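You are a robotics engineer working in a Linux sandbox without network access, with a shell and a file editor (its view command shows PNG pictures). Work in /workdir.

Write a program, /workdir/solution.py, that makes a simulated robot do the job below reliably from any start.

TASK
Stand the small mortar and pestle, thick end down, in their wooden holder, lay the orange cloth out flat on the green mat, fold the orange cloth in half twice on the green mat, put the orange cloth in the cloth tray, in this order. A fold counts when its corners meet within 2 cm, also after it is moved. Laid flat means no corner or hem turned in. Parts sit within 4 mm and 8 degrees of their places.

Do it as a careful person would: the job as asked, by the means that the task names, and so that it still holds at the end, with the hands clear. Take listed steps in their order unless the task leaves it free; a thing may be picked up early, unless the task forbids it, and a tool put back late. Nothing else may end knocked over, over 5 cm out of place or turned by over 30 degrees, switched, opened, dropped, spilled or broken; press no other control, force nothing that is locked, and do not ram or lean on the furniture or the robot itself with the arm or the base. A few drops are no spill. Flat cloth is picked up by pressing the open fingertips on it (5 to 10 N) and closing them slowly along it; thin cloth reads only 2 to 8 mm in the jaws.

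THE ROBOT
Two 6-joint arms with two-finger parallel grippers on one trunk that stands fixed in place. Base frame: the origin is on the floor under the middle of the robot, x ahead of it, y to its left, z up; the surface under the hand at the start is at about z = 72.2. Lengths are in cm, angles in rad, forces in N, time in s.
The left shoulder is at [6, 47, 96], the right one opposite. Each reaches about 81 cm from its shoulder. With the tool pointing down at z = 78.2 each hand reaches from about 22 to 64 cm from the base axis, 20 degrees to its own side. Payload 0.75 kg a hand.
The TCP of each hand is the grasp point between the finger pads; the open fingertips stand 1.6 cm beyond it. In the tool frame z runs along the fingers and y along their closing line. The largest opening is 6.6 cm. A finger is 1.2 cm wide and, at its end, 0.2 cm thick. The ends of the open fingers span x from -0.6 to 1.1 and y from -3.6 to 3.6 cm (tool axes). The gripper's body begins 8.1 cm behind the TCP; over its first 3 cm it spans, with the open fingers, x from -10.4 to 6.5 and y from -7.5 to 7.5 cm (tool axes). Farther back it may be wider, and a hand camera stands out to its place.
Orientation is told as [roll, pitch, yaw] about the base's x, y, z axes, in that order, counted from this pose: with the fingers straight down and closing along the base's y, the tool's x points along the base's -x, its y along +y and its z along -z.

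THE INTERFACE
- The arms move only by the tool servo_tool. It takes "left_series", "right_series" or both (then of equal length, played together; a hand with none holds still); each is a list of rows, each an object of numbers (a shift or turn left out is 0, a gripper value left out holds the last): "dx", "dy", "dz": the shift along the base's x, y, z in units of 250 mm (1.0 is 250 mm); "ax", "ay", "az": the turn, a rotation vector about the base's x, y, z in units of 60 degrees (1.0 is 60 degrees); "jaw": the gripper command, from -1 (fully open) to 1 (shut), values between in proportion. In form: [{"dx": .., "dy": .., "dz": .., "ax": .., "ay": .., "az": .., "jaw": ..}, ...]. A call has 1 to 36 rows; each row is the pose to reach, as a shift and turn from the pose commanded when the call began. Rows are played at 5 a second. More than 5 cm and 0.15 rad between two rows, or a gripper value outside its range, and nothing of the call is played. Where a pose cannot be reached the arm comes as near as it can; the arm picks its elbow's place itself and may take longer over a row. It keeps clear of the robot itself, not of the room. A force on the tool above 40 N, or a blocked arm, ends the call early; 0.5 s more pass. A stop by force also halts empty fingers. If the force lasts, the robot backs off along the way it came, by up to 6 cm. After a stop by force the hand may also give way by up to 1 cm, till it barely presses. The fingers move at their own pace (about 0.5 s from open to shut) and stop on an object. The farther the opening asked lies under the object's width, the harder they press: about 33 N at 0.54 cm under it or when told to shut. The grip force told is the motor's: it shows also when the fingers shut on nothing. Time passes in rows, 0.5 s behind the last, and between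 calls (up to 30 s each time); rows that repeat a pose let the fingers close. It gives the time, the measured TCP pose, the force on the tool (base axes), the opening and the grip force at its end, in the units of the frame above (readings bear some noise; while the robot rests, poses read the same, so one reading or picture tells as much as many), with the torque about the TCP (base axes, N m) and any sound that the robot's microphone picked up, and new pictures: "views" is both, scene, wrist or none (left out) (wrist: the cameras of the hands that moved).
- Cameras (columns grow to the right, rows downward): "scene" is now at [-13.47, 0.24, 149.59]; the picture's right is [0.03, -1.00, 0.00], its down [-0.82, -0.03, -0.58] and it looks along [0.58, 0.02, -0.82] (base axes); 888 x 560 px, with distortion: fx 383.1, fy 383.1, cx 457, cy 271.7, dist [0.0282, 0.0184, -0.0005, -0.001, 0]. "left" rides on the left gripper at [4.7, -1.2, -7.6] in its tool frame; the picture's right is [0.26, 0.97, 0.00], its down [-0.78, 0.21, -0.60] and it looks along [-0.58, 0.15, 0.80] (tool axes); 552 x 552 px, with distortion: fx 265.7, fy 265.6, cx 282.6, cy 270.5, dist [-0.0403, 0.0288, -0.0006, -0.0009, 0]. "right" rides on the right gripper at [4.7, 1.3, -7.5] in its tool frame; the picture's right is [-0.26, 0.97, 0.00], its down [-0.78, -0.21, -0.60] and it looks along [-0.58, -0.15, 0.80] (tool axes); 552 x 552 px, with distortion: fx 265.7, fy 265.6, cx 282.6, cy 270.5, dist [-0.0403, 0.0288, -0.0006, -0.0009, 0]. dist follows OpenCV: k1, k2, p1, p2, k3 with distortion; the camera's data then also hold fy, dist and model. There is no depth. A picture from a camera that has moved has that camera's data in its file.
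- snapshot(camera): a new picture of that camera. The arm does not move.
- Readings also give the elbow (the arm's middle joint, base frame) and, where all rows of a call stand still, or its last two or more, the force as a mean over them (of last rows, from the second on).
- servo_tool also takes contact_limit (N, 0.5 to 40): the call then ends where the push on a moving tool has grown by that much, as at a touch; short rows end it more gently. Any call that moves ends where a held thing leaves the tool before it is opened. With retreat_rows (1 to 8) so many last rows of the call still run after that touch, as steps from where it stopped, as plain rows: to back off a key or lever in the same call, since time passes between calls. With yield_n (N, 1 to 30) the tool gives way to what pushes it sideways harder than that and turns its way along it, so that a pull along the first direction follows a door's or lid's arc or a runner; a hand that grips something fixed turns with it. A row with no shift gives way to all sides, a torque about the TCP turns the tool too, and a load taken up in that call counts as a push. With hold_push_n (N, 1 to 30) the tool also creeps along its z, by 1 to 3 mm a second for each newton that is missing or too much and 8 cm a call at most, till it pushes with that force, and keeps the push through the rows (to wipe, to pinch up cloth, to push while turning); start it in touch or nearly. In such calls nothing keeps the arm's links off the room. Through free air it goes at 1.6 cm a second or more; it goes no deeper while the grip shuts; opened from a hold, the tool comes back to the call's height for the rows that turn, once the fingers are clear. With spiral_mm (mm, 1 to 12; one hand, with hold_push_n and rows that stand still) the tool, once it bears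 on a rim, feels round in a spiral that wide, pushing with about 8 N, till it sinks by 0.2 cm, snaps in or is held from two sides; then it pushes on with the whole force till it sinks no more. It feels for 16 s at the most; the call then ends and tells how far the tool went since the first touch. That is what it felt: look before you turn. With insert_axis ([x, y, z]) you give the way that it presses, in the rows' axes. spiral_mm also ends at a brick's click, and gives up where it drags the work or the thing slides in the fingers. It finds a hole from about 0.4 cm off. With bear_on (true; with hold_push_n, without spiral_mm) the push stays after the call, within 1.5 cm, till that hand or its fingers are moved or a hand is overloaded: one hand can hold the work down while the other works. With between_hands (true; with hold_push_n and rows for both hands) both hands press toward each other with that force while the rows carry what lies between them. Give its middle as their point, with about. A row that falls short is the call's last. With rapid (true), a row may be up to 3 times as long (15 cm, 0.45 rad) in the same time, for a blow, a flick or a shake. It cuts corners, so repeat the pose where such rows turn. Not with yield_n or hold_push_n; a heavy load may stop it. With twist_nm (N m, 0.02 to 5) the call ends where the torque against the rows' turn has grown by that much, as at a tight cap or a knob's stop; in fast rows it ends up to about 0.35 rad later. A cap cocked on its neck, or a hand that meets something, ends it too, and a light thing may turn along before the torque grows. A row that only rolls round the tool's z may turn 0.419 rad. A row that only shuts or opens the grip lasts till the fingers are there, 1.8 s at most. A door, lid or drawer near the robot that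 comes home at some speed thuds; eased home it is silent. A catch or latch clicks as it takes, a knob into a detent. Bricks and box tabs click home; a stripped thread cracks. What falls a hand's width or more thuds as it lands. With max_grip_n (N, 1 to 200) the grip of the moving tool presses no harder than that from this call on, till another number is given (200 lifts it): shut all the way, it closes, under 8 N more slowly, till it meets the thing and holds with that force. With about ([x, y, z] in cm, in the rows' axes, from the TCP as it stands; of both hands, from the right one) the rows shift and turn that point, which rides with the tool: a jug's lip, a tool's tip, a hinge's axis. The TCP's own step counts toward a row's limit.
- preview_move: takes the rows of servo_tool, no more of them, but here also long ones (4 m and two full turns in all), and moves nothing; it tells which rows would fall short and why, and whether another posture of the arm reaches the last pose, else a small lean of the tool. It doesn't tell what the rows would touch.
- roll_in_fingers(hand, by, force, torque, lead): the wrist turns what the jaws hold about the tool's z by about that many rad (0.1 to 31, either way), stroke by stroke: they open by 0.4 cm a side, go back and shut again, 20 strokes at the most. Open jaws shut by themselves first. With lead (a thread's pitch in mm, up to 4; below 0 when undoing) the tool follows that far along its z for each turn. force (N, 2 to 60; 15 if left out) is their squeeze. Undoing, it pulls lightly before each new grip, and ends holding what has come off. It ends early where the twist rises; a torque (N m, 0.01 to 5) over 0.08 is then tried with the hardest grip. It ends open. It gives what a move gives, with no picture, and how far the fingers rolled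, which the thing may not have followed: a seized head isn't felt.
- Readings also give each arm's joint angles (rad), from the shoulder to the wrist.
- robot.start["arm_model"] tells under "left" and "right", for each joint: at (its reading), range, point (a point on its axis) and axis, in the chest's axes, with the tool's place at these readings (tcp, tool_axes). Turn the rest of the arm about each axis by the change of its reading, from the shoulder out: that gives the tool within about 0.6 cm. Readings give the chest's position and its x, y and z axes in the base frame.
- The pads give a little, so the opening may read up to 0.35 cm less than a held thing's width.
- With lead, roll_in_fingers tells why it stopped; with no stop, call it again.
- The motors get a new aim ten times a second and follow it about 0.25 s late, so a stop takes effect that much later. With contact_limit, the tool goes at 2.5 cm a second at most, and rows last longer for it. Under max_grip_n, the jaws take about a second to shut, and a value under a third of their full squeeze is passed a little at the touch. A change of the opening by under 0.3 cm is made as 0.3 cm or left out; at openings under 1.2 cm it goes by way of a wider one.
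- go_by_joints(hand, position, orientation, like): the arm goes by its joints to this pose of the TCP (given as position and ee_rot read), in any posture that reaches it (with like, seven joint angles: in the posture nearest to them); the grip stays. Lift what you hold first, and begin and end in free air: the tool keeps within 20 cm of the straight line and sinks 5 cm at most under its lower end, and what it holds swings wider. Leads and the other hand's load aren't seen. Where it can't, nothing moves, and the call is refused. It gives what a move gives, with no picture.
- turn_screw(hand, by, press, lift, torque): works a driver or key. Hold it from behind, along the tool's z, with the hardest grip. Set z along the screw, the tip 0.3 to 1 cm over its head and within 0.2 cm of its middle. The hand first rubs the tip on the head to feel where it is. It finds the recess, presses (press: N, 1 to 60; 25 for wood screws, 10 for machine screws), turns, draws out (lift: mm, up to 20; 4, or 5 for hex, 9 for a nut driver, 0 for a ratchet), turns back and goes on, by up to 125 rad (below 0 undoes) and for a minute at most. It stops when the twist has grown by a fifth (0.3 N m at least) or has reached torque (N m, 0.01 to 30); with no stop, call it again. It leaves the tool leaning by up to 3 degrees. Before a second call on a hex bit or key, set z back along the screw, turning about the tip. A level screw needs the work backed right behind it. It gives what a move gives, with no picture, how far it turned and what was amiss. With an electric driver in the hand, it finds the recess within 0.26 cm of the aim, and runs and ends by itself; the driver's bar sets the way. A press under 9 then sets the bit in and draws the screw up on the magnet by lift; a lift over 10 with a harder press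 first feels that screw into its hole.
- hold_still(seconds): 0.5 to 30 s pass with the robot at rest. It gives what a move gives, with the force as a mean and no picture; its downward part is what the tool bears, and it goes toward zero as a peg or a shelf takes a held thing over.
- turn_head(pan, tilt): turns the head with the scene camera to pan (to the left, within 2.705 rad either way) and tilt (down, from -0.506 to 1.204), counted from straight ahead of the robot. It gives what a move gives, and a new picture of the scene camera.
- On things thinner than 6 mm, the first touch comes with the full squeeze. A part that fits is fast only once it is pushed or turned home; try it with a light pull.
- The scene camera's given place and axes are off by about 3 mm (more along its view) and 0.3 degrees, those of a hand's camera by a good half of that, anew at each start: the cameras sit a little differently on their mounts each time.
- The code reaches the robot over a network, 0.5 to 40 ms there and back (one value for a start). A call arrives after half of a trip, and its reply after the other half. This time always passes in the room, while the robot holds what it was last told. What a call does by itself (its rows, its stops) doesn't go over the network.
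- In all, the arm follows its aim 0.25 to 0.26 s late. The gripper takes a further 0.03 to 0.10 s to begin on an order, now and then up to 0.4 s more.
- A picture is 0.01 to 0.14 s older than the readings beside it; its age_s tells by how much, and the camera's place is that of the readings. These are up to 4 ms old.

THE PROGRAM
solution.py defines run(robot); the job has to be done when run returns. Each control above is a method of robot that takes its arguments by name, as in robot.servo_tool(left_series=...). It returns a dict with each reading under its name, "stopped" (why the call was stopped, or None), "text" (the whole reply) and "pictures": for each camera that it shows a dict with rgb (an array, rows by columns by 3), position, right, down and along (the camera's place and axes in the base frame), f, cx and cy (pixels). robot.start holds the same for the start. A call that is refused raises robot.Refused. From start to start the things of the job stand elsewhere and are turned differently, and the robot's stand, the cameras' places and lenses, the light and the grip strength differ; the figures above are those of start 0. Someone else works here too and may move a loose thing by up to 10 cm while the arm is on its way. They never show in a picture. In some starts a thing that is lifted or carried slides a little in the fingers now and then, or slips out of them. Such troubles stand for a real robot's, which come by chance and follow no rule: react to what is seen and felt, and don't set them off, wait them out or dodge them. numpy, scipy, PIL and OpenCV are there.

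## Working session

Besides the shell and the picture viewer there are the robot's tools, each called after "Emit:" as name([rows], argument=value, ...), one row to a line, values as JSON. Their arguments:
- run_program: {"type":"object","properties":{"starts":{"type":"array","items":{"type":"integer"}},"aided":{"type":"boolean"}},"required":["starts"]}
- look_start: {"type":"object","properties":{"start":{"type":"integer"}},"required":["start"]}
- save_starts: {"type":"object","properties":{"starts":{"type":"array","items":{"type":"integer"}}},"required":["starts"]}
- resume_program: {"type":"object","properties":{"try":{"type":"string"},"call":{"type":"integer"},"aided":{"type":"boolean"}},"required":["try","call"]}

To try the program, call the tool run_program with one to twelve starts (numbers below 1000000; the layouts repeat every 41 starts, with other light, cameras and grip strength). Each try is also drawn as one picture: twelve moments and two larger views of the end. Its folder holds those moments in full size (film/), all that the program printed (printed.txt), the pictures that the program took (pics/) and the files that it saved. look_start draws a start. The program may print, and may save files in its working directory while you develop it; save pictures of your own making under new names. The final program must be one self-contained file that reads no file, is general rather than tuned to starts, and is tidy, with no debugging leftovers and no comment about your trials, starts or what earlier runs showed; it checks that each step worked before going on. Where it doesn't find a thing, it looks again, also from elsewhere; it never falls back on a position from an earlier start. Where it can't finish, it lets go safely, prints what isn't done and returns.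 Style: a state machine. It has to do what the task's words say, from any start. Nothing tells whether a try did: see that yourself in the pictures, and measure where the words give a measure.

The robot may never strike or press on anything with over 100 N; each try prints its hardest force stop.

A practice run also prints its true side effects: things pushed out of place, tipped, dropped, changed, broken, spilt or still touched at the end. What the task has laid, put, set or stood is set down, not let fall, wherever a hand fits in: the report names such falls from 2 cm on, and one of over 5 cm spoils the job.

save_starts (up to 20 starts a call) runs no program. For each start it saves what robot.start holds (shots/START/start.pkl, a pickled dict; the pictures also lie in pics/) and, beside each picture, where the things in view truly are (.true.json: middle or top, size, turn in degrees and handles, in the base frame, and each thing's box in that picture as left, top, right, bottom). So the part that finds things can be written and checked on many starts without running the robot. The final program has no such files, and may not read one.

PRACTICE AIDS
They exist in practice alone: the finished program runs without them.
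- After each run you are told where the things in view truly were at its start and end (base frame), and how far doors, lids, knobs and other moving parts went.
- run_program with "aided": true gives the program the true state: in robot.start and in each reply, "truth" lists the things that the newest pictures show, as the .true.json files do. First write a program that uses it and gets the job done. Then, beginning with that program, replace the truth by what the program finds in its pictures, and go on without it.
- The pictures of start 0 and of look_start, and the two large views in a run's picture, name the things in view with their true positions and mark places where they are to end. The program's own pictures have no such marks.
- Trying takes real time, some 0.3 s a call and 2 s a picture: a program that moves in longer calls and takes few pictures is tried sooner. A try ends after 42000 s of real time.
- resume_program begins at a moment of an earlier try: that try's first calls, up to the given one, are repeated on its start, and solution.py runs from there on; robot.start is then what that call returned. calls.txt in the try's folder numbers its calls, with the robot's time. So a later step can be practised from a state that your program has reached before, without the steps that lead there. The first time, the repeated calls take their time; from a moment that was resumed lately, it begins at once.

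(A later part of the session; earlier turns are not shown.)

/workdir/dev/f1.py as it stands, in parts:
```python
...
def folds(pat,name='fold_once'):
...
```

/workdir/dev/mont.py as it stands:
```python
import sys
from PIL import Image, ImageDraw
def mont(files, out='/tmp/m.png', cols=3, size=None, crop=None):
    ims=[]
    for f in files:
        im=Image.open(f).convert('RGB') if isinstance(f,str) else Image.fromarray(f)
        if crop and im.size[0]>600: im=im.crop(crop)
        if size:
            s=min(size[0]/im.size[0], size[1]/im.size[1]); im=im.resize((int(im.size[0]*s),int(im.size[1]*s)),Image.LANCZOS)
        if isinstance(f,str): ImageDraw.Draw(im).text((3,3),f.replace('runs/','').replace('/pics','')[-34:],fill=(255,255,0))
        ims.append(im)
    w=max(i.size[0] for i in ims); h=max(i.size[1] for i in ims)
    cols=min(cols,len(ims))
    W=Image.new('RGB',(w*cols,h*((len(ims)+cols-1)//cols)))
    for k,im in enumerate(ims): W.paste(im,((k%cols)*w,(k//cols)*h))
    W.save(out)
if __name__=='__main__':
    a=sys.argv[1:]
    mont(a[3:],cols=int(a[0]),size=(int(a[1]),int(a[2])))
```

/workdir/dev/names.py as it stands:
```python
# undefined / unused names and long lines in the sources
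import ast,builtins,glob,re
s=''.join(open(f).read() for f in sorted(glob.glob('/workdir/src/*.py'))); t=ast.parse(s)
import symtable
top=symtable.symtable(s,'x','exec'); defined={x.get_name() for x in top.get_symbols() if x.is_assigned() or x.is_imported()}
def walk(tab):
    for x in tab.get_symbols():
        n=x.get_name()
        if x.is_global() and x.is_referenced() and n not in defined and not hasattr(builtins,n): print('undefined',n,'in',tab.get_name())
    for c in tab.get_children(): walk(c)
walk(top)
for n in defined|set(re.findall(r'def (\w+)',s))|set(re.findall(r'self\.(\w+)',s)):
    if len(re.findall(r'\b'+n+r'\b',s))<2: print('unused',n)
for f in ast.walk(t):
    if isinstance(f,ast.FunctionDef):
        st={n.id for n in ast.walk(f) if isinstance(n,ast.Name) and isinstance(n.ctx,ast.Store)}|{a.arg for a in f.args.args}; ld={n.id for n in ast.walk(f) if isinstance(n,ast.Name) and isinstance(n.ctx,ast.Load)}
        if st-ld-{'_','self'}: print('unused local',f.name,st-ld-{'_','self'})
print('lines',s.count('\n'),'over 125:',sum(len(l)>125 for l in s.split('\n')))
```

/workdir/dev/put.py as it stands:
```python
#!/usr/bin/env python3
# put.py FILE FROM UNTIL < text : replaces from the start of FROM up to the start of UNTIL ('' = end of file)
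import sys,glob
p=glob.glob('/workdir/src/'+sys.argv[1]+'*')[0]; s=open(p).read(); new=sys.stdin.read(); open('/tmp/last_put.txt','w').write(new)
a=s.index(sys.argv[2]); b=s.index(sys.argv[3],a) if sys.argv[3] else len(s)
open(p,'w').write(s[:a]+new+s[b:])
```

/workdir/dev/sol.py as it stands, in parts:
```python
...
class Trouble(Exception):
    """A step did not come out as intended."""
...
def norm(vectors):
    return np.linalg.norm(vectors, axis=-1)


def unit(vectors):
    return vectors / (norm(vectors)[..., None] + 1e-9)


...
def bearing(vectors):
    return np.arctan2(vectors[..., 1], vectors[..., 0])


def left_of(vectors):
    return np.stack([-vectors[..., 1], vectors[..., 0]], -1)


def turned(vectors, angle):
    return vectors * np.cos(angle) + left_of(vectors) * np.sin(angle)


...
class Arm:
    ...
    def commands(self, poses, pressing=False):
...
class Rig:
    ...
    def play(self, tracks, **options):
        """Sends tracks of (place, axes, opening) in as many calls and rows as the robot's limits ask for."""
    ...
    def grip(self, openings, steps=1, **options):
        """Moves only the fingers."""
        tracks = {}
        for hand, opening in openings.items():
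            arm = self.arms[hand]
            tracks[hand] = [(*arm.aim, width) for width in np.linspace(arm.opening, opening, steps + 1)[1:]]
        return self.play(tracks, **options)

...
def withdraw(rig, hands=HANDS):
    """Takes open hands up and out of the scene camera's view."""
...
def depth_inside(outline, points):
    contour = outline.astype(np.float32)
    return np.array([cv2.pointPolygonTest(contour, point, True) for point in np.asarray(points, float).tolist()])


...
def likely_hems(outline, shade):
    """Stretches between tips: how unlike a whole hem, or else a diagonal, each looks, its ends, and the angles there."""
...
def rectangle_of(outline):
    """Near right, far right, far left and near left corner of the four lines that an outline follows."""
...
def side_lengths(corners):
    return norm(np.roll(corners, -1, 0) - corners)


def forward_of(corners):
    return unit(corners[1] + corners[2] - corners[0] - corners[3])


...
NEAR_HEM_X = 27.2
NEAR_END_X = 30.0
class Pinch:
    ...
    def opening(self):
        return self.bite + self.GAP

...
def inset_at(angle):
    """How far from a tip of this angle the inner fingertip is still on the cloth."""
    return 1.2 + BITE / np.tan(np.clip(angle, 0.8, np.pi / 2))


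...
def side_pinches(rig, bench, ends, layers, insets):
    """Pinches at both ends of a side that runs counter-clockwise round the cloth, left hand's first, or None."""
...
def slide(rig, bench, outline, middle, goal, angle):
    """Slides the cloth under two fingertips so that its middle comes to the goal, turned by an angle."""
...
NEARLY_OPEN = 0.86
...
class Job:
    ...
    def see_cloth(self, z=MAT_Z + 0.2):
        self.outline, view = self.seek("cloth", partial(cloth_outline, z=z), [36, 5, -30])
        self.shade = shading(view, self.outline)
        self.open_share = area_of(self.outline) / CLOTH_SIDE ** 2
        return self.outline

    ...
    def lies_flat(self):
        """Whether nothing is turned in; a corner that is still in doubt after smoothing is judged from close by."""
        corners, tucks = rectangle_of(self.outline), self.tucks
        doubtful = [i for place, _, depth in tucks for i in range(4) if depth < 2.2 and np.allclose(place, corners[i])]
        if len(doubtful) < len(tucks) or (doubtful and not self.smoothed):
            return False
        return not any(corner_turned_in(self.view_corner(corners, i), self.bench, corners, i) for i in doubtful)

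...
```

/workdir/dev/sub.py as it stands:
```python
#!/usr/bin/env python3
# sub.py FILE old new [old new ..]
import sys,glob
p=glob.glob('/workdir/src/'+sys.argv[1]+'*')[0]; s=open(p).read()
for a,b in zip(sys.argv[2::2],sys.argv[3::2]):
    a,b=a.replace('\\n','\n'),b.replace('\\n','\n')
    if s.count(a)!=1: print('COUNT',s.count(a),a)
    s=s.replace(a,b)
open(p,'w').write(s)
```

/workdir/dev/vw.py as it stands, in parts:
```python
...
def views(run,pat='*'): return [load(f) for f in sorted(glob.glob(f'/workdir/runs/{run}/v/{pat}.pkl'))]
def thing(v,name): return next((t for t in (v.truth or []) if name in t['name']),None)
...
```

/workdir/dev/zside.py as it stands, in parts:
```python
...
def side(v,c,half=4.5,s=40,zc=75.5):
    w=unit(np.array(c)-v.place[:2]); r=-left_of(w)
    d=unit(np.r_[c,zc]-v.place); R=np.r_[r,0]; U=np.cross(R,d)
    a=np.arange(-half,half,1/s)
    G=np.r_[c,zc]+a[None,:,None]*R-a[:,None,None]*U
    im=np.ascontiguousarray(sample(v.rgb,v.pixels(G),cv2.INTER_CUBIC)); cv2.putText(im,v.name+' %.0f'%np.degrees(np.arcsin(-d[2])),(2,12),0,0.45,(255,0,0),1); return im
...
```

```bash
cd /workdir && python3 dev/vw.py 2 450 '085_start97:442_left' '085_start97:443_right'; grep -n "^\[\?44[0-4]\|44[1-4] " runs/085_start97/log.txt | cut -c1-260 | head
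```

```text
304:[440 t=811 r=1818]   take_hems   [('P', 'l', [29.45, 17.35], [-1.0, 0.04], 0.06, 1), ('P', 'r', [28.23, -11.88], [-1.0, 0.04], 0.06, 1)] -> None 
305:[441 t=814 r=1844]   carry  -> None [('l', 0.24, (0, [1.5, 0.0, -1.2])), ('r', 0.19, (3, [-0.5, -0.2, -2.1]))]
306:[442 t=814 r=1845]   tip_near   [42.36, 17.84] -> None 
307:[443 t=814 r=1847]   tip_near   [40.85, -13.78] -> None 
308:[443 t=814 r=1847] TROUBLE Trouble the far corners are not in sight @ fold_once fold
309:[444 t=814 r=1848] checkpoint recover
```

View /tmp/m.png

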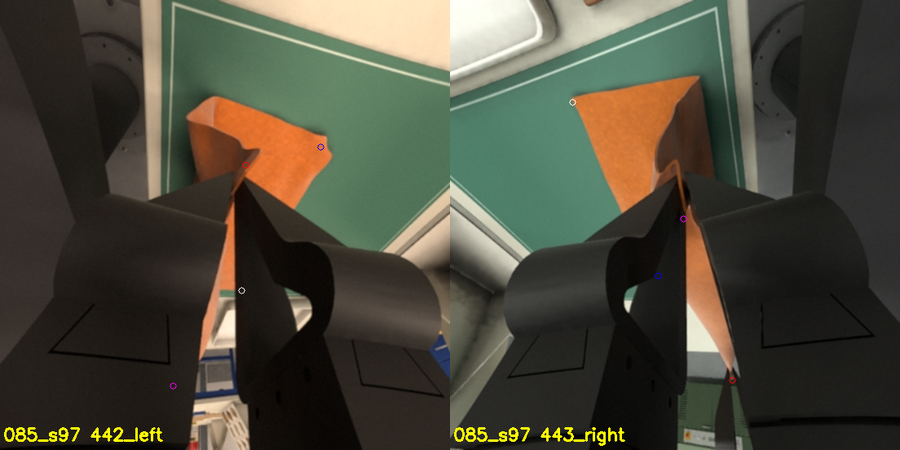

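```bash
cd /workdir/dev && cat vw.py | head -50; python3 - <<'E'
from vw import *
for v in views('085_start97','44[23]*'):
    v=v[1] if isinstance(v,tuple) else v
    print(thing(v,'orange cloth')['own_corners'])
E
sed -n 292,304p ../runs/085_start97/log.txt | cut -c1-330; cat f1.py; cat f2.py
```

```text
import sys,pickle,glob,os
sys.path.insert(0,'/workdir/dev')
from sol import *
import sol
from mont import mont
np.set_printoptions(precision=2, suppress=True, linewidth=200)
def load(f):
    d=pickle.load(open(f,'rb')); v=View.__new__(View); v.__dict__.update(d)
    v.rgb=np.ascontiguousarray(cv2.imdecode(d['rgb'],1)[...,::-1]); v.name=f.split('runs/')[-1].replace('/v/',' ').replace('.pkl','').replace('start','s'); return v
def views(run,pat='*'): return [load(f) for f in sorted(glob.glob(f'/workdir/runs/{run}/v/{pat}.pkl'))]
def thing(v,name): return next((t for t in (v.truth or []) if name in t['name']),None)
def pt(u): return tuple(int(round(float(a))) for a in np.clip(u,-5000,5000))
def shown(v,im=None,mark=True):
    im=v.rgb.copy() if im is None else im
    t=thing(v,'orange cloth')
    if t and mark:
        for i,u in enumerate(v.pixels(t['own_corners'])): cv2.circle(im,pt(u),2 if v.tool is None else 4,[(255,0,0),(0,0,255),(255,255,255),(255,0,255)][i],1)
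    if v.tool is None:
        c=v.pixels([40,0,84]); r=v.focal[0]*0.42
        im=cv2.getRectSubPix(im,(int(2*r),int(2*r)),tuple(map(float,c))); im=cv2.resize(im,(552,552),interpolation=cv2.INTER_CUBIC)
    cv2.putText(im,v.name,(4,540),0,0.7,(255,255,0),2); return im
class _U(pickle.Unpickler):
    def persistent_load(s,k): return None if k in('SPY','NOTHING') else getattr(sol,k)
def ck(run,n): return _U(open(glob.glob(f'/workdir/runs/{run}/ck/{n:03d}.pkl')[0],'rb')).load()
if __name__=='__main__':
    cols,size=int(sys.argv[1]),int(sys.argv[2])
    vs=[v for a in sys.argv[3:] for v in views(*a.split(':'))]
    mont([shown(v) for v in vs],cols=cols,size=(size,size))
[[26.3, 18.6, 86.9], [38.7, 14.8, 72.3], [36.7, -14.9, 72.7], [24.6, -10.9, 88.0]]
[[26.3, 18.6, 86.9], [38.7, 14.8, 72.3], [36.7, -14.9, 72.7], [24.6, -10.9, 88.0]]
[422 t=774 r=1705]   iron   [54.32, 13.8] [0.73, 0.68] 1 -> None 
[422 t=774 r=1705] checkpoint judge_cloth
[424 t=778 r=1710] LOOK 988 [[32.07, 31.18, 30.89, 31.7], [-1.27, -0.27, -0.98, -0.34]] ([[27.5, 19.7, 72.3], [57.0, 15.9, 72.3], [57.2, -13.4, 73.0], [26.2, -11.3, 73.7]], 1.0, 73.7)
[424 t=778 r=1710]   tucks_of <501> <lambda> 0.33 -> [[[25.51, -12.16], [-0.75, -0.66], 1.5]] 
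[426 t=781 r=1714]   corner_turned_in   [25.51, -12.16, 57.52, -14.07, 58.43, 17.1, 27.63, 19.47] 0 -> False ([[27.5, 19.7, 72.3], [57.0, 15.9, 72.3], [57.2, -13.4, 73.0], [26.2, -11.3, 73.7]], 1.0, 73.7)
[427 t=784 r=1717] checkpoint centre_on_mat
[427 t=784 r=1717] checkpoint fold_once
[432 t=795 r=1743]   slide   <501> [42.27, 2.58] [43.23, 0.61] 0.07 -> None 
[433 t=795 r=1745] LOOK 978 [[31.86, 31.13, 30.79, 31.52], [-1.14, -0.37, -0.96, -0.4]] ([[28.2, 18.9, 72.4], [57.5, 15.7, 72.3], [58.5, -14.0, 72.7], [27.6, -12.2, 73.7]], 0.99, 73.7)
[435 t=799 r=1749]   tip_near   [28.32, 18.61] -> [28.12, 18.61] 
[436 t=799 r=1750]   tip_near   [26.98, -12.88] -> [27.01, -13.03] 
[439 t=810 r=1809]   work_fingers  0.0 5.0 -> None ([('l', 0.24, (0, [1.5, 0.0, -1.2])), ('r', 0.19, (3, [-0.6, -0.2, -2.1]))], [2.6, 2.6])
[440 t=811 r=1818]   take_hems   [('P', 'l', [29.45, 17.35], [-1.0, 0.04], 0.06, 1), ('P', 'r', [28.23, -11.88], [-1.0, 0.04], 0.06, 1)] -> None 
import sys,glob,re,numpy as np
np.set_printoptions(precision=1,suppress=True,linewidth=200)
def tr(l):
    m=re.search(r'\((\[\[[-\d., \[\]]*\]\]), [\d.]+, [\d.]+\)\s*$',l); return np.array(eval(m[1])) if m else None
def folds(pat,name='fold_once'):
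  for d in sorted(glob.glob('/workdir/runs/'+pat)):
    L=open(d+'/log.txt').read().split('\n'); before=None
    for k,l in enumerate(L):
        if 'checkpoint '+name in l:
            e=next((j for j in range(k+1,len(L)) if 'checkpoint' in L[j] and 'check_strip' not in L[j] and 'check_packet' not in L[j]),len(L))
            so=next((j for j in range(k,e) if 'slip_out' in L[j]),None)
            if so is None: continue
            b=[tr(x) for x in L[:so] if 'LOOK' in x][-1]; a=[tr(x) for x in L[so:e] if 'LOOK' in x]
            yield d,l[1:4],b,a,L[k:so],L[so:e]
if __name__=='__main__':
  for d,n,b,a,pre,post in folds(sys.argv[1]):
    o=np.argsort(b[:,0]); nr,nl=sorted(o[:2],key=lambda i:b[i,1]); fr,fl=sorted(o[2:],key=lambda i:b[i,1])
    tips=[np.array(eval(x.split('->')[1])) for x in pre if 'tip_near' in x][-2:]
    f=lambda v:'(%4.1f %4.1f)'%tuple(v[:2])
    rel=[re.findall(r"\('(\w)', ([\d.]+), (?:\(\d, (\[[^\]]*\])\)|None)",x) for x in pre if ' carry ' in x]
    print(d[-3:].strip('t'),n,'z0',(b[[nl,nr,fl,fr],2]-72.3),'L',f(a[0][nl]-a[0][fl]),f(a[-1][nl]-a[-1][fl]),'R',f(a[0][nr]-a[0][fr]),f(a[-1][nr]-a[-1][fr]),'tiperr',*[f(t-a[0][i,:2]) if t.ndim else None for t,i in zip(tips,(fl,fr))],'held',*[r[2].replace(',','') for r in rel[-1]],sum('work_f' in x for x in pre))
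from f1 import *
def trace(d):
    T={}
    for l in open(d+'/trace.txt'):
        T[int(l.split()[0])]={h:(np.array(eval(p)),np.array(eval(f))) for h,p,f in re.findall(r'\| (\w) (\[[^\]]*\]) F(\[[^\]]*\])',l)}
    return T
if __name__=='__main__':
 for name in ('fold_once','fold_again'):
  out=[]
  for d,n,b,a,pre,post in folds(sys.argv[1],name):
    T=trace(d); k=int(post[0][1:4])-1
    last=lambda h:next(T[j][h] for j in range(k-1,0,-1) if h in T[j])
    j=[(T[k][h][0]-last(h)[0]) for h in 'lr']
    g=[x for x in post if 'PAIRS' in x][-1].split()[-1]
    out.append('%s@%s dx %4.1f %4.1f sep %4.1f gap %s'%(d[-3:].strip('t'),n,j[0][0],j[1][0],j[0][1]-j[1][1],g))
  for i in range(0,len(out),3): print(' | '.join(out[i:i+3]))
  print()
```

```bash
cd /workdir/dev && python3 - <<'E'
from f1 import *
for name in ('fold_once','fold_again'):
  o=[]
  for d,n,b,a,pre,post in folds('085*',name):
    ls=[x for x in pre if 'tip_near' in x][-2:]
    m=[]
    for x in ls:
        e,s=x.split('tip_near')[1].split('->'); s=eval(s)
        m.append(None if s is None else (np.array(s)-eval(e)).round(1).tolist())
    o.append(f"{d[-3:].strip('t')}@{n} {m}".replace(',',''))
  for i in range(0,len(o),4): print(' | '.join(o[i:i+4]))
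  print()
E
grep -h "work_fingers  0.0" ../runs/085_*/log.txt | grep -o "('[lr]', [-0-9.]*" | awk '{print $2}' | sort -n | uniq -c | head -8 | tr '\n' ';'; echo; grep -h -o "w0\.0[0-9]* \|w-0[.0-9]* " ../runs/085_*/trace.txt | sort | uniq -c | tr '\n' ';'
```

```text
100@265 [[-1.5 0.9] [-0.8 1.7]] | 100@353 [[-0.6 2.3] [0.4 3.3]] | 101@277 [[-0.6 1.2] [-0.3 1.7]] | 124@328 [[-0.2 -0.5] [-0.2 1.2]]
124@430 [[-2.1 0.7] [-0.7 1.7]] | 124@503 [[1.8 -3.4] [0.1 -1.6]] | 125@279 [[-0.8 0.7] [-1.0 1.1]] | 86@353 [[-0.6 0.5] [-0.2 1.5]]
86@420 [[-0.5 -2.1] [-0.9 -1.9]] | 86@488 [[-0.1 -1.4] [0.1 -0.5]] | 86@683 [[0.9 -1.4] [0.4 -0.4]] | 94@382 [[-0.9 1.3] [-1.6 1.2]]
96@316 [[0.0 -1.8] [-0.9 -0.4]] | 96@378 [[-2.0 0.5] [-1.0 0.9]] | 96@439 [[-0.1 0.1] [-0.1 0.4]] | 97@506 [[-0.3 -2.1] [-1.5 -0.7]]
98@340 [[1.5 -0.1] [0.8 0.7]] | 98@408 [[-0.6 1.2] [-1.6 1.3]] | 98@521 [[0.7 1.5] [0.4 1.1]] | 99@523 [[-0.0 0.4] [-0.9 0.4]]
99@600 [[0.9 -1.0] [-0.5 -0.3]]

100@387 [[-0.3 1.3] [1.2 1.5]] | 101@313 [[-1.1 0.9] [2.4 1.2]] | 125@325 [[0.5 1.2] [1.8 1.3]] | 86@735 [[-0.4 -1.3] [2.5 -0.4]]
96@479 [[-0.6 2.2] [1.8 2.1]] | 97@547 [[-1.0 0.5] [2.1 1.3]]

     11 0.0;      1 0.06;      1 0.11;      1 0.12;      1 0.13;      2 0.14;      2 0.15;      2 0.16;
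   2002 w0.0 ;      2 w0.02 ;      1 w0.03 ;      1 w0.06 ;      6 w0.07 ;
```

```bash
cd /workdir && grep -B1 -A1 "w0\.0[23] " runs/085_*/trace.txt | cut -c1-200; rm -rf dev/src_v085; cp -r src dev/src_v085; grep -n "holds(" src/4*.py
```

```text
runs/085_start94/trace.txt-316 servo_tool 515.3 | l [27.48, 13.59, 74.14] F[-4.2, 2.6, 8.6] w0.06 | r [27.85, -12.89, 74.11] F[-2.4, -4.1, 8.2] w0.21 
runs/085_start94/trace.txt:317 servo_tool 516.6 | l [27.5, 14.24, 76.41] F[4.4, -8.7, -7.0] w0.03 | r [27.56, -13.35, 76.4] F[3.0, 9.4, -7.1] w0.18 
runs/085_start94/trace.txt-318 servo_tool 517.8 | l [27.7, 15.88, 80.82] F[0.4, -0.5, -6.9] w6.6 
--
runs/085_start97/trace.txt-211 servo_tool 283.5 | l [31.13, 5.58, 74.01] F[-3.9, 3.4, 8.9] w0.14 | r [51.67, -14.05, 74.33] F[-4.9, -3.2, 9.0] w0.0 
runs/085_start97/trace.txt:212 servo_tool 285.4 | l [30.91, 6.61, 75.81] F[-1.3, 3.1, -1.3] w0.02 | r [51.27, -14.64, 75.94] F[-8.8, -5.4, 0.2] w0.0 
runs/085_start97/trace.txt:213 servo_tool 286.6 | l [31.09, 6.66, 76.82] F[4.6, -10.5, -5.5] w0.02 | r [51.78, -14.35, 77.22] F[2.1, 1.9, -5.8] w0.0 
runs/085_start97/trace.txt-214 servo_tool 287.7 | l [30.55, 6.75, 81.1] F[5.6, -8.8, -4.5] w6.6 | r [52.0, -14.9, 81.55] F[1.4, 1.8, -6.2] w6.6 
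src/45_stand.py:92:        if not holds(rig, hand, piece.width - 0.9):
```

```bash
cd /workdir && python3 dev/sub.py 30 'least_width=0.06' 'least_width=0.01' && python3 dev/sub.py 50 'def tip_near(view, bench, xy):' 'def tip_near(view, bench, xy, reach=4.0):' 'if norm(outline[i] - xy) < 4]' 'if norm(outline[i] - xy) < reach]' &&
python3 dev/sub.py 60 'HEM_SLACK = 0.4' 'HEM_SLACK = 0.35' \
 '            pinch.hem = pinch.hem - HEM_SLACK * pinch.along' '            drift = (rig.arms[pinch.hand].measured()[:2] - pinch.spot) @ pinch.along\n            pinch.hem = pinch.hem + (max(drift, 0.0) + HEM_SLACK) * pinch.along' \
 '    opened.hem = opened.hem - 0.7 * opened.along\n' '' \
 'if (tip - (opened.tip + corners[3]) / 2) @ opened.along > 1.4:' 'if (tip - opened.tip) @ opened.along > 1.3:' \
 'work_fingers(rig, {pinch.hand: pinch.closing for pinch in pinches}, 0.0, PINCH_FORCE)' 'work_fingers(rig, {pinch.hand: pinch.closing for pinch in pinches}, np.linspace(opening, 0, 9), PINCH_FORCE)' \
 '        touch_down(rig, {pinch.hand: pinch.closing(pinch.opening) for pinch in pinches}, pinches[0].opening)' '        opening = pinches[0].opening\n        touch_down(rig, {pinch.hand: pinch.closing(opening) for pinch in pinches}, opening)' \
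 '        work_fingers(rig, {hand: posed}, FULL_OPENING, SLIDE_FORCE)' '        work_fingers(rig, {hand: posed}, np.interp(range(26), (0, 5, 24, 25), (first, 3.4, 6.2, FULL_OPENING)), SLIDE_FORCE)' &&
python3 dev/put.py 60 'def work_fingers' 'def hover_over' <<'E'
def work_fingers(rig, posing, openings, force):
    """Takes pressed fingertips through a series of openings; posing gives each hand's pose for an opening."""
    end = openings[-1]
    openings = np.pad(openings, (3, 2), "edge")
    tracks = {}
    for hand, pose_at in posing.items():
        aims = rig.arms[hand].commands([pose_at(each) for each in np.r_[openings[1:], end]], pressing=True)
        tracks[hand] = [(*aim, each) for aim, each in zip(aims, openings)]
    if rig.play(tracks, hold_push_n=force):
        rig.grip(dict.fromkeys(posing, end), steps=1 + int(end))
    for hand, pose_at in posing.items():
        rig.arms[hand].goal = pose_at(end)


E
python3 dev/put.py 80 '    def judge_cloth' '    def draw_out' <<'E'
    def judge_cloth(self):
        """Chooses the next step toward a flat cloth; one that brings no gain gives way to a more thorough one."""
        self.see_cloth()
        self.rounds += 1
        if self.open_share > NEARLY_OPEN:
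            flat = self.lies_flat()
            withdraw(self.rig)
            if flat:
                return self.centre_on_mat
            if not self.smoothed or (len(self.smoothed) < 3 and self.turned_in < 0.85 * self.smoothed[-1]):
                return self.smooth
        stuck = len(self.spread_from) > 2 and self.open_share < min(NEARLY_OPEN, self.spread_from[-2] + 0.05)
        return self.spread if self.laid_along.any() and len(self.spread_from) < 8 and not stuck else self.draw_out

E
python3 dev/put.py 80 '    def sides_to_take' '            self.pinches = next' <<'E'
    def sides_to_take(self):
        """Ends of the sides to hang the cloth from, the most promising first, and how far from them to take hold."""
        if self.open_share > NEARLY_OPEN:
            corners, tucks = rectangle_of(self.outline), self.tucks
            worst = max(tucks, key=lambda tuck: tuck[2])[0] if tucks else corners.mean(0)
            insets = np.clip(1.2 - 1.4 * depth_inside(self.outline, corners), 1.9, 5.5)
            sides = [(0.1 * norm(corners[[i - 1, i]] - worst).min(), corners[[i - 1, i]], insets[[i - 1, i]])
                     for i in range(4)]
        else:
            sides = [(doubt + 2 * max(0.0, left_of(unit(ends[0] - ends[1])) @ self.laid_along - 0.4), ends, inset_at(angles))
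                     for doubt, ends, angles in likely_hems(self.outline, self.shade)]
        sides.sort(key=lambda side: side[0] + 0.01 * side[1][:, 0].mean() + self.dice.uniform(0, 0.1))
        return [side[1:] for side in sides[:5]]

    def spread(self):
        """Takes the cloth by both ends of a side."""
        rig, bench = self.rig, self.bench
        for ends, insets in self.sides_to_take():
            plans = (side_pinches(rig, bench, ends, 1, insets + more) for more in product((0, 2.3), repeat=2))
E
python3 dev/put.py 80 '    def line_up' '    def centre_on_mat' <<'E'
    def line_up(self, leeway):
        """Slides the flat or once folded cloth till it runs ahead from a near side where the hands have room."""
        for more in (0.0, 0.0, 0.3, 0.7):
            corners = rectangle_of(self.outline)
            middle, lengths, angle = corners.mean(0), side_lengths(corners), -bearing(forward_of(corners))
            if lengths[0] < 0.7 * lengths[1]:
                angle += np.pi / 2
            near, nearer, lane = NEAR_HEM_X, 0.9, self.lane()
            if lengths.min() < 0.7 * lengths.max():
                near, nearer, lane = NEAR_END_X + np.clip(self.bench.mat[0] - 38, 0, 1), 0.5, 0.0
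            if -nearer - more < corners[:, 0].min() - near < leeway + more and abs(angle) < 0.12 and abs(middle[1] - lane) < 3:
                return corners
            goal = np.array([near - turned(corners - middle, angle)[:, 0].min(), lane])
            slide(self.rig, self.bench, self.outline, middle, goal + 0.4 * unit(goal - middle), angle)
            self.see_cloth()
        raise Trouble("the cloth does not slide into place")

E
python3 dev/sub.py 80 'self.smoothed.append(self.open_share)' 'self.smoothed.append(self.turned_in)' \
 '        return tucks_of(self.outline, self.shade, 0.21 + 0.02 * max(0, self.rounds - 9))\n' '        return tucks_of(self.outline, self.shade, 0.21 + 0.02 * max(0, self.rounds - 9))\n\n    @property\n    def turned_in(self):\n        return sum(depth for _, _, depth in self.tucks)\n' \
 'laying_curve(end_x - start[0], 27)' 'laying_curve(end_x - start[0], 30.5)' \
 'self.bench, place) for pinch, place in zip(pinches, expected)]' 'self.bench, place, 6.0) for pinch, place in zip(pinches, expected)]' \
 '        self.start_over(np.zeros(2))\n        return self.judge_cloth' '        self.start_over(np.zeros(2))\n        if [state for state, _ in self.troubles[-2:]] == [failed] * 2:\n            self.see_cloth()\n            return self.draw_out\n        return self.judge_cloth'
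python3 dev/names.py; dev/b; python3 dev/seq.py '085*' | cut -c1-420
```

```text
lines 2137 over 125: 7
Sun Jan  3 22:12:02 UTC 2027
100 r=2162: sv r s r s 20 D 40 S D 41 S D 48 S 50 S 96 M@258 98 F1@265 [5.5/4.2] [1.3/4.2] S 40 S 51 S 98 F1@353 [1.2/0.7] [0.8/0.7] F2@387 [1.1/1.1] T@436 =0.9 H end
101 r=1372: sv r s r s 24 D 47 S 74 S S 96 M@226 99 S S 97 M@262 98 F1@277 [0.9/1.4] [0.7/1.4] F2@313 [1.7/1.9] T@359 =1.8 H end
123 r=1741: sv r s r s 23 D 39 S D 51 S 48 S 87 M@239 !the cloth does not slide into place! 89 M@267 !the cloth does not slide into place! 90 M@295 !the cloth does not slide into place! 90 M@323 !the cloth does not slide into place! 90 M@351 !the cloth does not slide into place! 90 M@379 !the cloth does not slide into place! 90 M@407 !the cloth does not slide into place! 90 M@435 !the cloth does not slide into place!
124 r=2338: sv r !the mortar is not where it was! sv r s r s 20 D 54 S 60 S 98 M@238 99 S S 98 M@281 98 S S S 97 F1@328 [2.5/2.2] [1.6/2.2] S 99 M@389 100 S S 98 F1@430 [0.2/1.1] [1.4/1.1] S 98 F1@503 [3.4/3.1] [2.9/3.1] S CUT
125 r=1768: sv r s r s 20 D 33 S 40 S 72 S 98 M@261 98 F1@279 [0.2/0.6] [0.4/0.6] F2@325 [0.9/0.9] T@368 =0.7 H end
86 r=3617: sv r s r s 18 D 40 S 77 S S 95 M@240 97 S S 97 M@280 85 S S 98 F1@353 [2.0/3.1] [2.7/3.1] S 100 F1@420 [1.5/3.4] [4.2/3.4] S 98 F1@488 [0.8/3.0] [1.8/3.0] S 98 F1@547 !the cloth does not slide into place! 98 F1@581 !the cloth does not slide into place! 99 F1@615 !the cloth does not slide into place! 98 F1@649 !the cloth does not slide into place! 99 F1@683 [0.8/1.9] [1.3/1.9] F2@735 [3.7/3.5] D CUT
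94 r=2215: sv r s r s 25 D 38 S 74 S 97 M@220 99 S S 98 M@256 99 S S S 99 F1@304 !there is no room to take the cloth! 36 S 72 S S 99 F1@382 [2.7/5.9] [6.7/5.9] S 97 M@444 99 S S 97 M@479 97 S CUT
95 r=2490: sv r s r s 23 D 44 S 77 S 97 M@205 99 S S 100 M@254 100 S 89 M@283 87 S 99 M@346 99 S S 53 D 44 S D 42 S 44 S 77 S 96 M@455 98 S CUT
96 r=2798: sv r s r s 23 D 42 S 33 S D 34 S 54 S 86 M@257 92 M@281 95 M@300 98 F1@316 [1.5/2.8] [3.0/2.8] S 100 F1@378 [1.0/1.5] [1.5/1.5] S 98 F1@439 [0.5/1.1] [1.2/1.1] F2@479 [0.9/2.0] T@524 =1.8 H end
97 r=3039: sv r s r s 22 D 37 S 55 S 98 M@227 99 S S 99 M@272 100 S 98 M@304 98 S S 99 M@345 98 S 99 M@379 99 S S 98 M@413 100 F1@427 !the far corners are not in sight! 42 S 54 S 99 M@483 97 F1@506 [0.5/1.7] [0.7/1.7] F2@547 [4.0/5.3] D CUT
98 r=2615: sv r !the mortar is not where it was! sv r s r s 22 D 41 S 66 S S 73 S 92 M@254 99 M@276 99 S S 98 M@318 99 F1@340 [0.4/1.9] [1.4/1.9] S 99 M@396 100 F1@408 [2.4/1.8] [0.4/1.8] S 39 S 42 S 98 M@502 99 F1@521 [1.9/2.0] [2.2/2.0] S CUT
99 r=3128: sv r s r s 20 D 38 S 62 S S 87 M@227 93 M@282 92 M@317 94 S S 84 M@372 !the cloth does not slide into place! 86 M@400 90 M@457 88 D 44 S 71 S 98 M@517 97 F1@523 [1.9/1.8] [1.7/1.8] S 45 S 98 M@588 99 F1@600 [1.1/2.6] [2.7/2.6] S CUT
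```

Emit:
run_program(starts=[20,21,22,23,24,25,26,27,28,29,126,127], aided=true)

```text
start 20: the program ran to its end; ended at 784 s after 429 calls; force stops 0; side effects: none; picture: runs/086_start20/film.png
truly, at the start (base frame, cm): small cream mortar middle [24.1, 23.9, 73.7], turned -65.0 degrees; small cream pestle middle [27.2, 35.9, 75.5], turned 177.0 degrees; orange cloth middle [41.9, 26.8, 74.2], its own corners [[48.6, 24.5, 72.1], [41.2, 18.8, 72.1], [41.8, 22.3, 78.5], [40.5, 40.5, 72.1]], 23% lying open; green mat top [36.5, -7.0, 72.2], turned -90.0 degrees; cloth tray top [40.0, -39.5, 72.4], turned -90.0 degrees; cloth tray middle [40.0, -39.5, 73.2], turned -90.0 degrees; wooden mortar holder middle [23.0, -38.5, 73.7], turned -90.0 degrees; leaflet middle [71.1, -4.0, 85.3], turned 90.0 degrees
truly, at the end (base frame, cm): small cream mortar middle [22.9, -34.3, 74.5], turned -77.0 degrees; small cream pestle middle [22.8, -43.4, 76.3], turned 179.0 degrees; orange cloth middle [40.5, 13.6, 73.3], its own corners [[52.0, 5.0, 72.7], [29.3, 1.7, 72.3], [47.2, 11.0, 73.2], [53.4, 29.2, 72.5]], 46% lying open; green mat top [36.5, -7.0, 72.2], turned -90.0 degrees; cloth tray top [40.0, -39.5, 72.4], turned -90.0 degrees; wooden mortar holder middle [22.8, -38.6, 73.7], turned -90.0 degrees; cloth tray middle [40.0, -39.5, 73.2], turned -90.0 degrees

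start 21: the program ran to its end; ended at 964 s after 527 calls; force stops 0; side effects: mc cloth is still touched; picture: runs/086_start21/film.png
truly, at the start (base frame, cm): small cream mortar middle [32.0, 36.7, 73.7], turned -96.0 degrees; small cream pestle middle [23.7, 37.1, 75.5], turned -73.0 degrees; orange cloth middle [48.7, 45.0, 74.2], its own corners [[55.9, 42.3, 72.3], [49.0, 36.3, 72.1], [49.4, 40.2, 80.1], [50.8, 58.2, 72.1]], 23% lying open; green mat top [41.5, 8.0, 72.2], turned -90.0 degrees; cloth tray top [45.0, -24.5, 72.4], turned -90.0 degrees; wooden mortar holder middle [28.0, -23.5, 73.7], turned -90.0 degrees; cloth tray middle [45.0, -24.5, 73.2], turned -90.0 degrees
truly, at the end (base frame, cm): small cream mortar middle [28.1, -19.0, 74.5], turned -80.0 degrees; small cream pestle middle [28.2, -28.0, 76.3], turned -60.0 degrees; orange cloth middle [44.5, 8.2, 72.4], its own corners [[56.3, 20.2, 73.6], [61.0, -6.2, 72.3], [29.9, -7.7, 72.3], [29.2, 23.4, 73.0]], 92% lying open; green mat top [41.5, 8.0, 72.2], turned -90.0 degrees; cloth tray top [45.0, -24.5, 72.4], turned -90.0 degrees; leaflet middle [76.1, 11.0, 85.3], turned 90.0 degrees; cloth tray middle [45.0, -24.5, 73.2], turned -90.0 degrees; brass foil cassette middle [86.5, -18.5, 74.9], turned 90.0 degrees; brass foil cassette middle [86.5, -26.0, 74.9], turned 90.0 degrees; wooden mortar holder middle [28.1, -23.2, 73.7], turned -89.0 degrees; red divergence slit slide middle [95.5, -14.5, 75.9], turned 90.0 degrees; slotted cover middle [91.0, 41.5, 73.7], turned 180.0 degrees; white scatter slit slide middle [95.5, -17.7, 75.9], turned 90.0 degrees; cover rest middle [91.0, 41.5, 72.7], turned 90.0 degrees; yellow attenuator slide middle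 [95.5, -20.9, 75.9], turned 90.0 degrees; slide block middle [95.5, -22.5, 73.6], turned 90.0 degrees

start 22: the program ran to its end; ended at 884 s after 488 calls; force stops 0; side effects: none; picture: runs/086_start22/film.png
truly, at the start (base frame, cm): small cream mortar middle [27.4, 37.4, 73.7], turned -82.0 degrees; small cream pestle middle [31.6, 47.9, 75.5], turned 177.0 degrees; orange cloth middle [47.9, 44.7, 74.2], its own corners [[54.5, 42.7, 72.1], [48.3, 34.3, 72.1], [47.2, 45.9, 79.7], [47.5, 57.7, 72.1]], 23% lying open; green mat top [41.5, 8.0, 72.2], turned -90.0 degrees; cloth tray top [45.0, -24.5, 72.4], turned -90.0 degrees; wooden mortar holder middle [28.0, -23.5, 73.7], turned -90.0 degrees; cloth tray middle [45.0, -24.5, 73.2], turned -90.0 degrees
truly, at the end (base frame, cm): small cream mortar middle [28.1, -19.3, 74.5], turned -78.0 degrees; small cream pestle middle [28.0, -28.4, 76.3], turned 178.0 degrees; orange cloth middle [35.0, 3.5, 72.5], its own corners [[43.4, -11.3, 72.3], [42.8, -10.4, 74.2], [41.7, 18.9, 73.0], [41.1, 19.6, 73.1]], 50% lying open; green mat top [41.5, 8.0, 72.2], turned -90.0 degrees; cloth tray top [45.0, -24.5, 72.4], turned -90.0 degrees; wooden mortar holder middle [28.0, -23.6, 73.7], turned -90.0 degrees; cloth tray middle [45.0, -24.5, 73.2], turned -90.0 degrees

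start 23: the program ran to its end; ended at 966 s after 522 calls; force stops 0; side effects: none; picture: runs/086_start23/film.png
truly, at the start (base frame, cm): small cream mortar middle [23.4, 31.2, 73.7], turned -99.0 degrees; small cream pestle middle [24.2, 42.8, 75.5], turned 47.0 degrees; orange cloth middle [39.4, 36.1, 74.1], its own corners [[46.3, 33.0, 72.1], [38.9, 25.6, 72.1], [33.5, 34.7, 74.4], [41.8, 49.3, 72.1]], 20% lying open; green mat top [36.5, 3.0, 72.2], turned -90.0 degrees; cloth tray top [40.0, -29.5, 72.4], turned -90.0 degrees; wooden mortar holder middle [23.0, -28.5, 73.7], turned -90.0 degrees; cloth tray middle [40.0, -29.5, 73.2], turned -90.0 degrees
truly, at the end (base frame, cm): small cream mortar middle [22.9, -24.5, 74.5], turned -112.0 degrees; small cream pestle middle [22.7, -33.6, 76.3], turned 150.0 degrees; orange cloth middle [35.1, 1.9, 72.5], its own corners [[42.5, -13.0, 72.7], [42.4, 17.0, 72.3], [43.1, 16.6, 72.3], [40.7, -12.5, 72.9]], 51% lying open; green mat top [36.5, 3.0, 72.2], turned -90.0 degrees; cloth tray top [40.0, -29.5, 72.4], turned -90.0 degrees; wooden mortar holder middle [22.9, -28.8, 73.7], turned -91.0 degrees; cloth tray middle [40.0, -29.5, 73.2], turned -90.0 degrees

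start 24: the program ran to its end; ended at 1060 s after 549 calls; force stops 0; side effects: none; picture: runs/086_start24/film.png
truly, at the start (base frame, cm): small cream mortar middle [26.5, 34.6, 73.7], turned -98.0 degrees; small cream pestle middle [31.6, 43.9, 75.5], turned 171.0 degrees; orange cloth middle [44.3, 43.6, 74.3], its own corners [[50.4, 43.7, 72.6], [44.3, 34.5, 72.1], [38.8, 43.2, 73.4], [43.5, 56.9, 72.1]], 20% lying open; green mat top [41.5, 8.0, 72.2], turned -90.0 degrees; cloth tray top [45.0, -24.5, 72.4], turned -90.0 degrees; wooden mortar holder middle [28.0, -23.5, 73.7], turned -90.0 degrees; cloth tray middle [45.0, -24.5, 73.2], turned -90.0 degrees
truly, at the end (base frame, cm): small cream mortar middle [28.3, -19.0, 74.5], turned -97.0 degrees; small cream pestle middle [28.4, -28.0, 76.3], turned 180.0 degrees; orange cloth middle [45.3, -24.8, 72.8], its own corners [[38.0, -17.0, 73.4], [38.5, -16.8, 73.5], [38.3, -17.0, 72.9], [38.2, -16.9, 72.7]], 26% lying open; green mat top [41.5, 8.0, 72.2], turned -90.0 degrees; cloth tray top [45.0, -24.5, 72.4], turned -90.0 degrees; wooden mortar holder middle [28.3, -23.3, 73.7], turned -89.0 degrees; cloth tray middle [45.0, -24.5, 73.2], turned -90.0 degrees

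start 25: the program ran to its end; ended at 799 s after 474 calls; force stops 0; side effects: none; picture: runs/086_start25/film.png
truly, at the start (base frame, cm): small cream mortar middle [22.4, 32.0, 73.7], turned -85.0 degrees; small cream pestle middle [27.9, 29.2, 75.5], turned 91.0 degrees; orange cloth middle [40.1, 38.3, 74.0], its own corners [[45.6, 35.0, 72.1], [37.1, 31.1, 72.1], [50.0, 36.7, 74.7], [42.9, 52.0, 72.1]], 27% lying open; green mat top [36.5, 3.0, 72.2], turned -90.0 degrees; cloth tray top [40.0, -29.5, 72.4], turned -90.0 degrees; cloth tray middle [40.0, -29.5, 73.2], turned -90.0 degrees; wooden mortar holder middle [23.0, -28.5, 73.7], turned -90.0 degrees; leaflet middle [71.1, 6.0, 85.3], turned 90.0 degrees
truly, at the end (base frame, cm): small cream mortar middle [23.4, -24.1, 74.5], turned -93.0 degrees; small cream pestle middle [23.2, -33.1, 76.3], turned 91.0 degrees; orange cloth middle [34.2, 2.5, 72.5], its own corners [[42.7, -12.2, 72.3], [40.6, 18.2, 72.3], [41.4, 17.4, 73.0], [42.2, -12.1, 72.5]], 50% lying open; green mat top [36.5, 3.0, 72.2], turned -90.0 degrees; cloth tray top [40.0, -29.5, 72.4], turned -90.0 degrees; wooden mortar holder middle [23.2, -28.4, 73.7], turned -91.0 degrees; cloth tray middle [40.0, -29.5, 73.2], turned -90.0 degrees

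start 26: the program ran to its end; ended at 846 s after 488 calls; force stops 0; side effects: none; picture: runs/086_start26/film.png
truly, at the start (base frame, cm): small cream mortar middle [30.4, 38.4, 73.7], turned -175.0 degrees; small cream pestle middle [36.5, 48.8, 75.5], turned 119.0 degrees; orange cloth middle [45.7, 37.7, 74.0], its own corners [[51.0, 32.7, 72.9], [42.3, 31.0, 72.1], [45.5, 35.7, 80.7], [52.6, 50.1, 72.1]], 24% lying open; green mat top [41.5, 3.0, 72.2], turned -90.0 degrees; cloth tray top [45.0, -29.5, 72.4], turned -90.0 degrees; wooden mortar holder middle [28.0, -28.5, 73.7], turned -90.0 degrees
truly, at the end (base frame, cm): small cream mortar middle [27.9, -24.2, 74.5], turned 179.0 degrees; small cream pestle middle [28.0, -33.3, 76.3], turned 120.0 degrees; orange cloth middle [44.9, 2.7, 72.3], its own corners [[30.8, 19.5, 72.6], [28.2, -11.5, 72.9], [59.2, -14.0, 72.7], [61.0, 15.8, 72.3]], 100% lying open; green mat top [41.5, 3.0, 72.2], turned -90.0 degrees; cloth tray top [45.0, -29.5, 72.4], turned -90.0 degrees; wooden mortar holder middle [28.0, -28.5, 73.7], turned -90.0 degrees; cloth tray middle [45.0, -29.5, 73.2], turned -90.0 degrees

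start 27: the program ran to its end; ended at 807 s after 452 calls; force stops 0; side effects: none; picture: runs/086_start27/film.png
truly, at the start (base frame, cm): small cream mortar middle [29.4, 37.3, 73.7], turned -62.0 degrees; small cream pestle middle [24.2, 47.9, 75.5], turned 59.0 degrees; orange cloth middle [46.8, 40.9, 74.4], its own corners [[53.6, 37.8, 72.6], [46.1, 33.1, 72.1], [43.5, 36.6, 76.5], [49.0, 53.4, 72.1]], 20% lying open; green mat top [41.5, 8.0, 72.2], turned -90.0 degrees; cloth tray top [45.0, -24.5, 72.4], turned -90.0 degrees; wooden mortar holder middle [28.0, -23.5, 73.7], turned -90.0 degrees; cloth tray middle [45.0, -24.5, 73.2], turned -90.0 degrees
truly, at the end (base frame, cm): small cream mortar middle [28.0, -19.3, 74.5], turned -61.0 degrees; small cream pestle middle [27.9, -28.3, 76.3], turned 59.0 degrees; orange cloth middle [43.1, 3.9, 72.3], its own corners [[26.2, 18.1, 73.0], [57.0, 20.1, 72.3], [60.5, -10.1, 72.8], [30.4, -11.7, 72.3]], 100% lying open; green mat top [41.5, 8.0, 72.2], turned -90.0 degrees; cloth tray top [45.0, -24.5, 72.4], turned -90.0 degrees; wooden mortar holder middle [27.9, -23.5, 73.7], turned -91.0 degrees; cloth tray middle [45.0, -24.5, 73.2], turned -90.0 degrees

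start 28: the program ran to its end; ended at 826 s after 453 calls; force stops 0; side effects: none; picture: runs/086_start28/film.png
truly, at the start (base frame, cm): small cream mortar middle [24.0, 21.6, 73.7], turned 74.0 degrees; small cream pestle middle [30.7, 38.6, 75.5], turned -105.0 degrees; orange cloth middle [41.3, 28.0, 74.2], its own corners [[47.6, 24.4, 72.1], [39.8, 19.8, 72.1], [38.5, 30.0, 77.9], [43.3, 41.9, 72.1]], 22% lying open; green mat top [36.5, -7.0, 72.2], turned -90.0 degrees; cloth tray top [40.0, -39.5, 72.4], turned -90.0 degrees
truly, at the end (base frame, cm): small cream mortar middle [22.9, -34.3, 74.5], turned 75.0 degrees; small cream pestle middle [23.0, -43.3, 76.3], turned -109.0 degrees; orange cloth middle [45.9, 12.9, 73.0], its own corners [[38.2, -6.9, 72.3], [43.5, 15.4, 72.1], [48.4, 34.3, 72.4], [42.7, 9.2, 72.3]], 41% lying open; green mat top [36.5, -7.0, 72.2], turned -90.0 degrees; cloth tray top [40.0, -39.5, 72.4], turned -90.0 degrees; wooden mortar holder middle [23.0, -38.5, 73.7], turned -89.0 degrees; cloth tray middle [40.0, -39.5, 73.2], turned -90.0 degrees

start 29: the program ran to its end; ended at 652 s after 374 calls; force stops 0; side effects: none; picture: runs/086_start29/film.png
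truly, at the start (base frame, cm): small cream mortar middle [30.8, 37.9, 73.7], turned -80.0 degrees; small cream pestle middle [25.8, 45.3, 75.5], turned -67.0 degrees; orange cloth middle [44.9, 42.1, 74.1], its own corners [[51.0, 38.2, 72.1], [42.0, 34.8, 72.1], [40.7, 42.4, 78.9], [50.4, 54.6, 72.2]], 21% lying open; green mat top [41.5, 8.0, 72.2], turned -90.0 degrees; cloth tray top [45.0, -24.5, 72.4], turned -90.0 degrees; wooden mortar holder middle [28.0, -23.5, 73.7], turned -90.0 degrees; cloth tray middle [45.0, -24.5, 73.2], turned -90.0 degrees
truly, at the end (base frame, cm): small cream mortar middle [28.0, -19.1, 74.5], turned -82.0 degrees; small cream pestle middle [27.9, -28.3, 76.3], turned -64.0 degrees; orange cloth middle [45.8, -25.9, 72.8], its own corners [[38.6, -18.1, 72.5], [37.4, -19.2, 72.7], [37.6, -19.0, 72.7], [38.9, -18.1, 72.7]], 26% lying open; green mat top [41.5, 8.0, 72.2], turned -90.0 degrees; cloth tray top [45.0, -24.5, 72.4], turned -90.0 degrees; wooden mortar holder middle [27.9, -23.4, 73.7], turned -90.0 degrees; cloth tray middle [45.0, -24.5, 73.2], turned -90.0 degrees

start 126: the program ran to its end; ended at 897 s after 501 calls; force stops 0; side effects: none; picture: runs/086_start126/film.png
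truly, at the start (base frame, cm): small cream mortar middle [28.4, 29.6, 73.7], turned -89.0 degrees; small cream pestle middle [23.9, 39.4, 75.5], turned 176.0 degrees; orange cloth middle [39.2, 35.7, 73.8], its own corners [[44.5, 31.4, 72.1], [35.0, 28.9, 72.1], [39.9, 28.5, 78.1], [44.3, 47.7, 72.1]], 26% lying open; green mat top [36.5, 3.0, 72.2], turned -90.0 degrees; cloth tray top [40.0, -29.5, 72.4], turned -90.0 degrees; wooden mortar holder middle [23.0, -28.5, 73.7], turned -90.0 degrees; cloth tray middle [40.0, -29.5, 73.2], turned -90.0 degrees
truly, at the end (base frame, cm): small cream mortar middle [22.9, -24.3, 74.5], turned -90.0 degrees; small cream pestle middle [22.8, -33.5, 76.3], turned 176.0 degrees; orange cloth middle [33.2, 0.7, 72.5], its own corners [[40.0, -14.6, 72.8], [41.3, -14.0, 72.3], [41.8, 15.5, 73.3], [39.9, 16.1, 73.1]], 49% lying open; green mat top [36.5, 3.0, 72.2], turned -90.0 degrees; cloth tray top [40.0, -29.5, 72.4], turned -90.0 degrees; wooden mortar holder middle [22.9, -28.6, 73.7], turned -91.0 degrees; cloth tray middle [40.0, -29.5, 73.2], turned -90.0 degrees

start 127: the program ran to its end; ended at 953 s after 484 calls; force stops 0; side effects: none; picture: runs/086_start127/film.png
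truly, at the start (base frame, cm): small cream mortar middle [26.1, 21.5, 73.7], turned -74.0 degrees; small cream pestle middle [25.9, 34.0, 75.5], turned -40.0 degrees; orange cloth middle [39.8, 30.0, 74.7], its own corners [[46.4, 27.0, 72.1], [39.9, 20.6, 72.2], [38.6, 25.5, 78.8], [38.2, 43.9, 72.1]], 18% lying open; green mat top [36.5, -7.0, 72.2], turned -90.0 degrees; cloth tray top [40.0, -39.5, 72.4], turned -90.0 degrees; leaflet middle [71.1, -4.0, 85.3], turned 90.0 degrees; cloth tray middle [40.0, -39.5, 73.2], turned -90.0 degrees; wooden mortar holder middle [23.0, -38.5, 73.7], turned -90.0 degrees
truly, at the end (base frame, cm): small cream mortar middle [23.1, -34.3, 74.5], turned -74.0 degrees; small cream pestle middle [22.9, -43.3, 76.3], turned -39.0 degrees; orange cloth middle [38.8, -6.3, 73.5], its own corners [[36.7, 8.7, 72.8], [39.5, 4.5, 72.3], [37.4, -21.5, 72.3], [33.5, -17.7, 75.1]], 35% lying open; green mat top [36.5, -7.0, 72.2], turned -90.0 degrees; cloth tray top [40.0, -39.5, 72.4], turned -90.0 degrees; wooden mortar holder middle [23.0, -38.5, 73.7], turned -90.0 degrees; cloth tray middle [40.0, -39.5, 73.2], turned -90.0 degrees
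```

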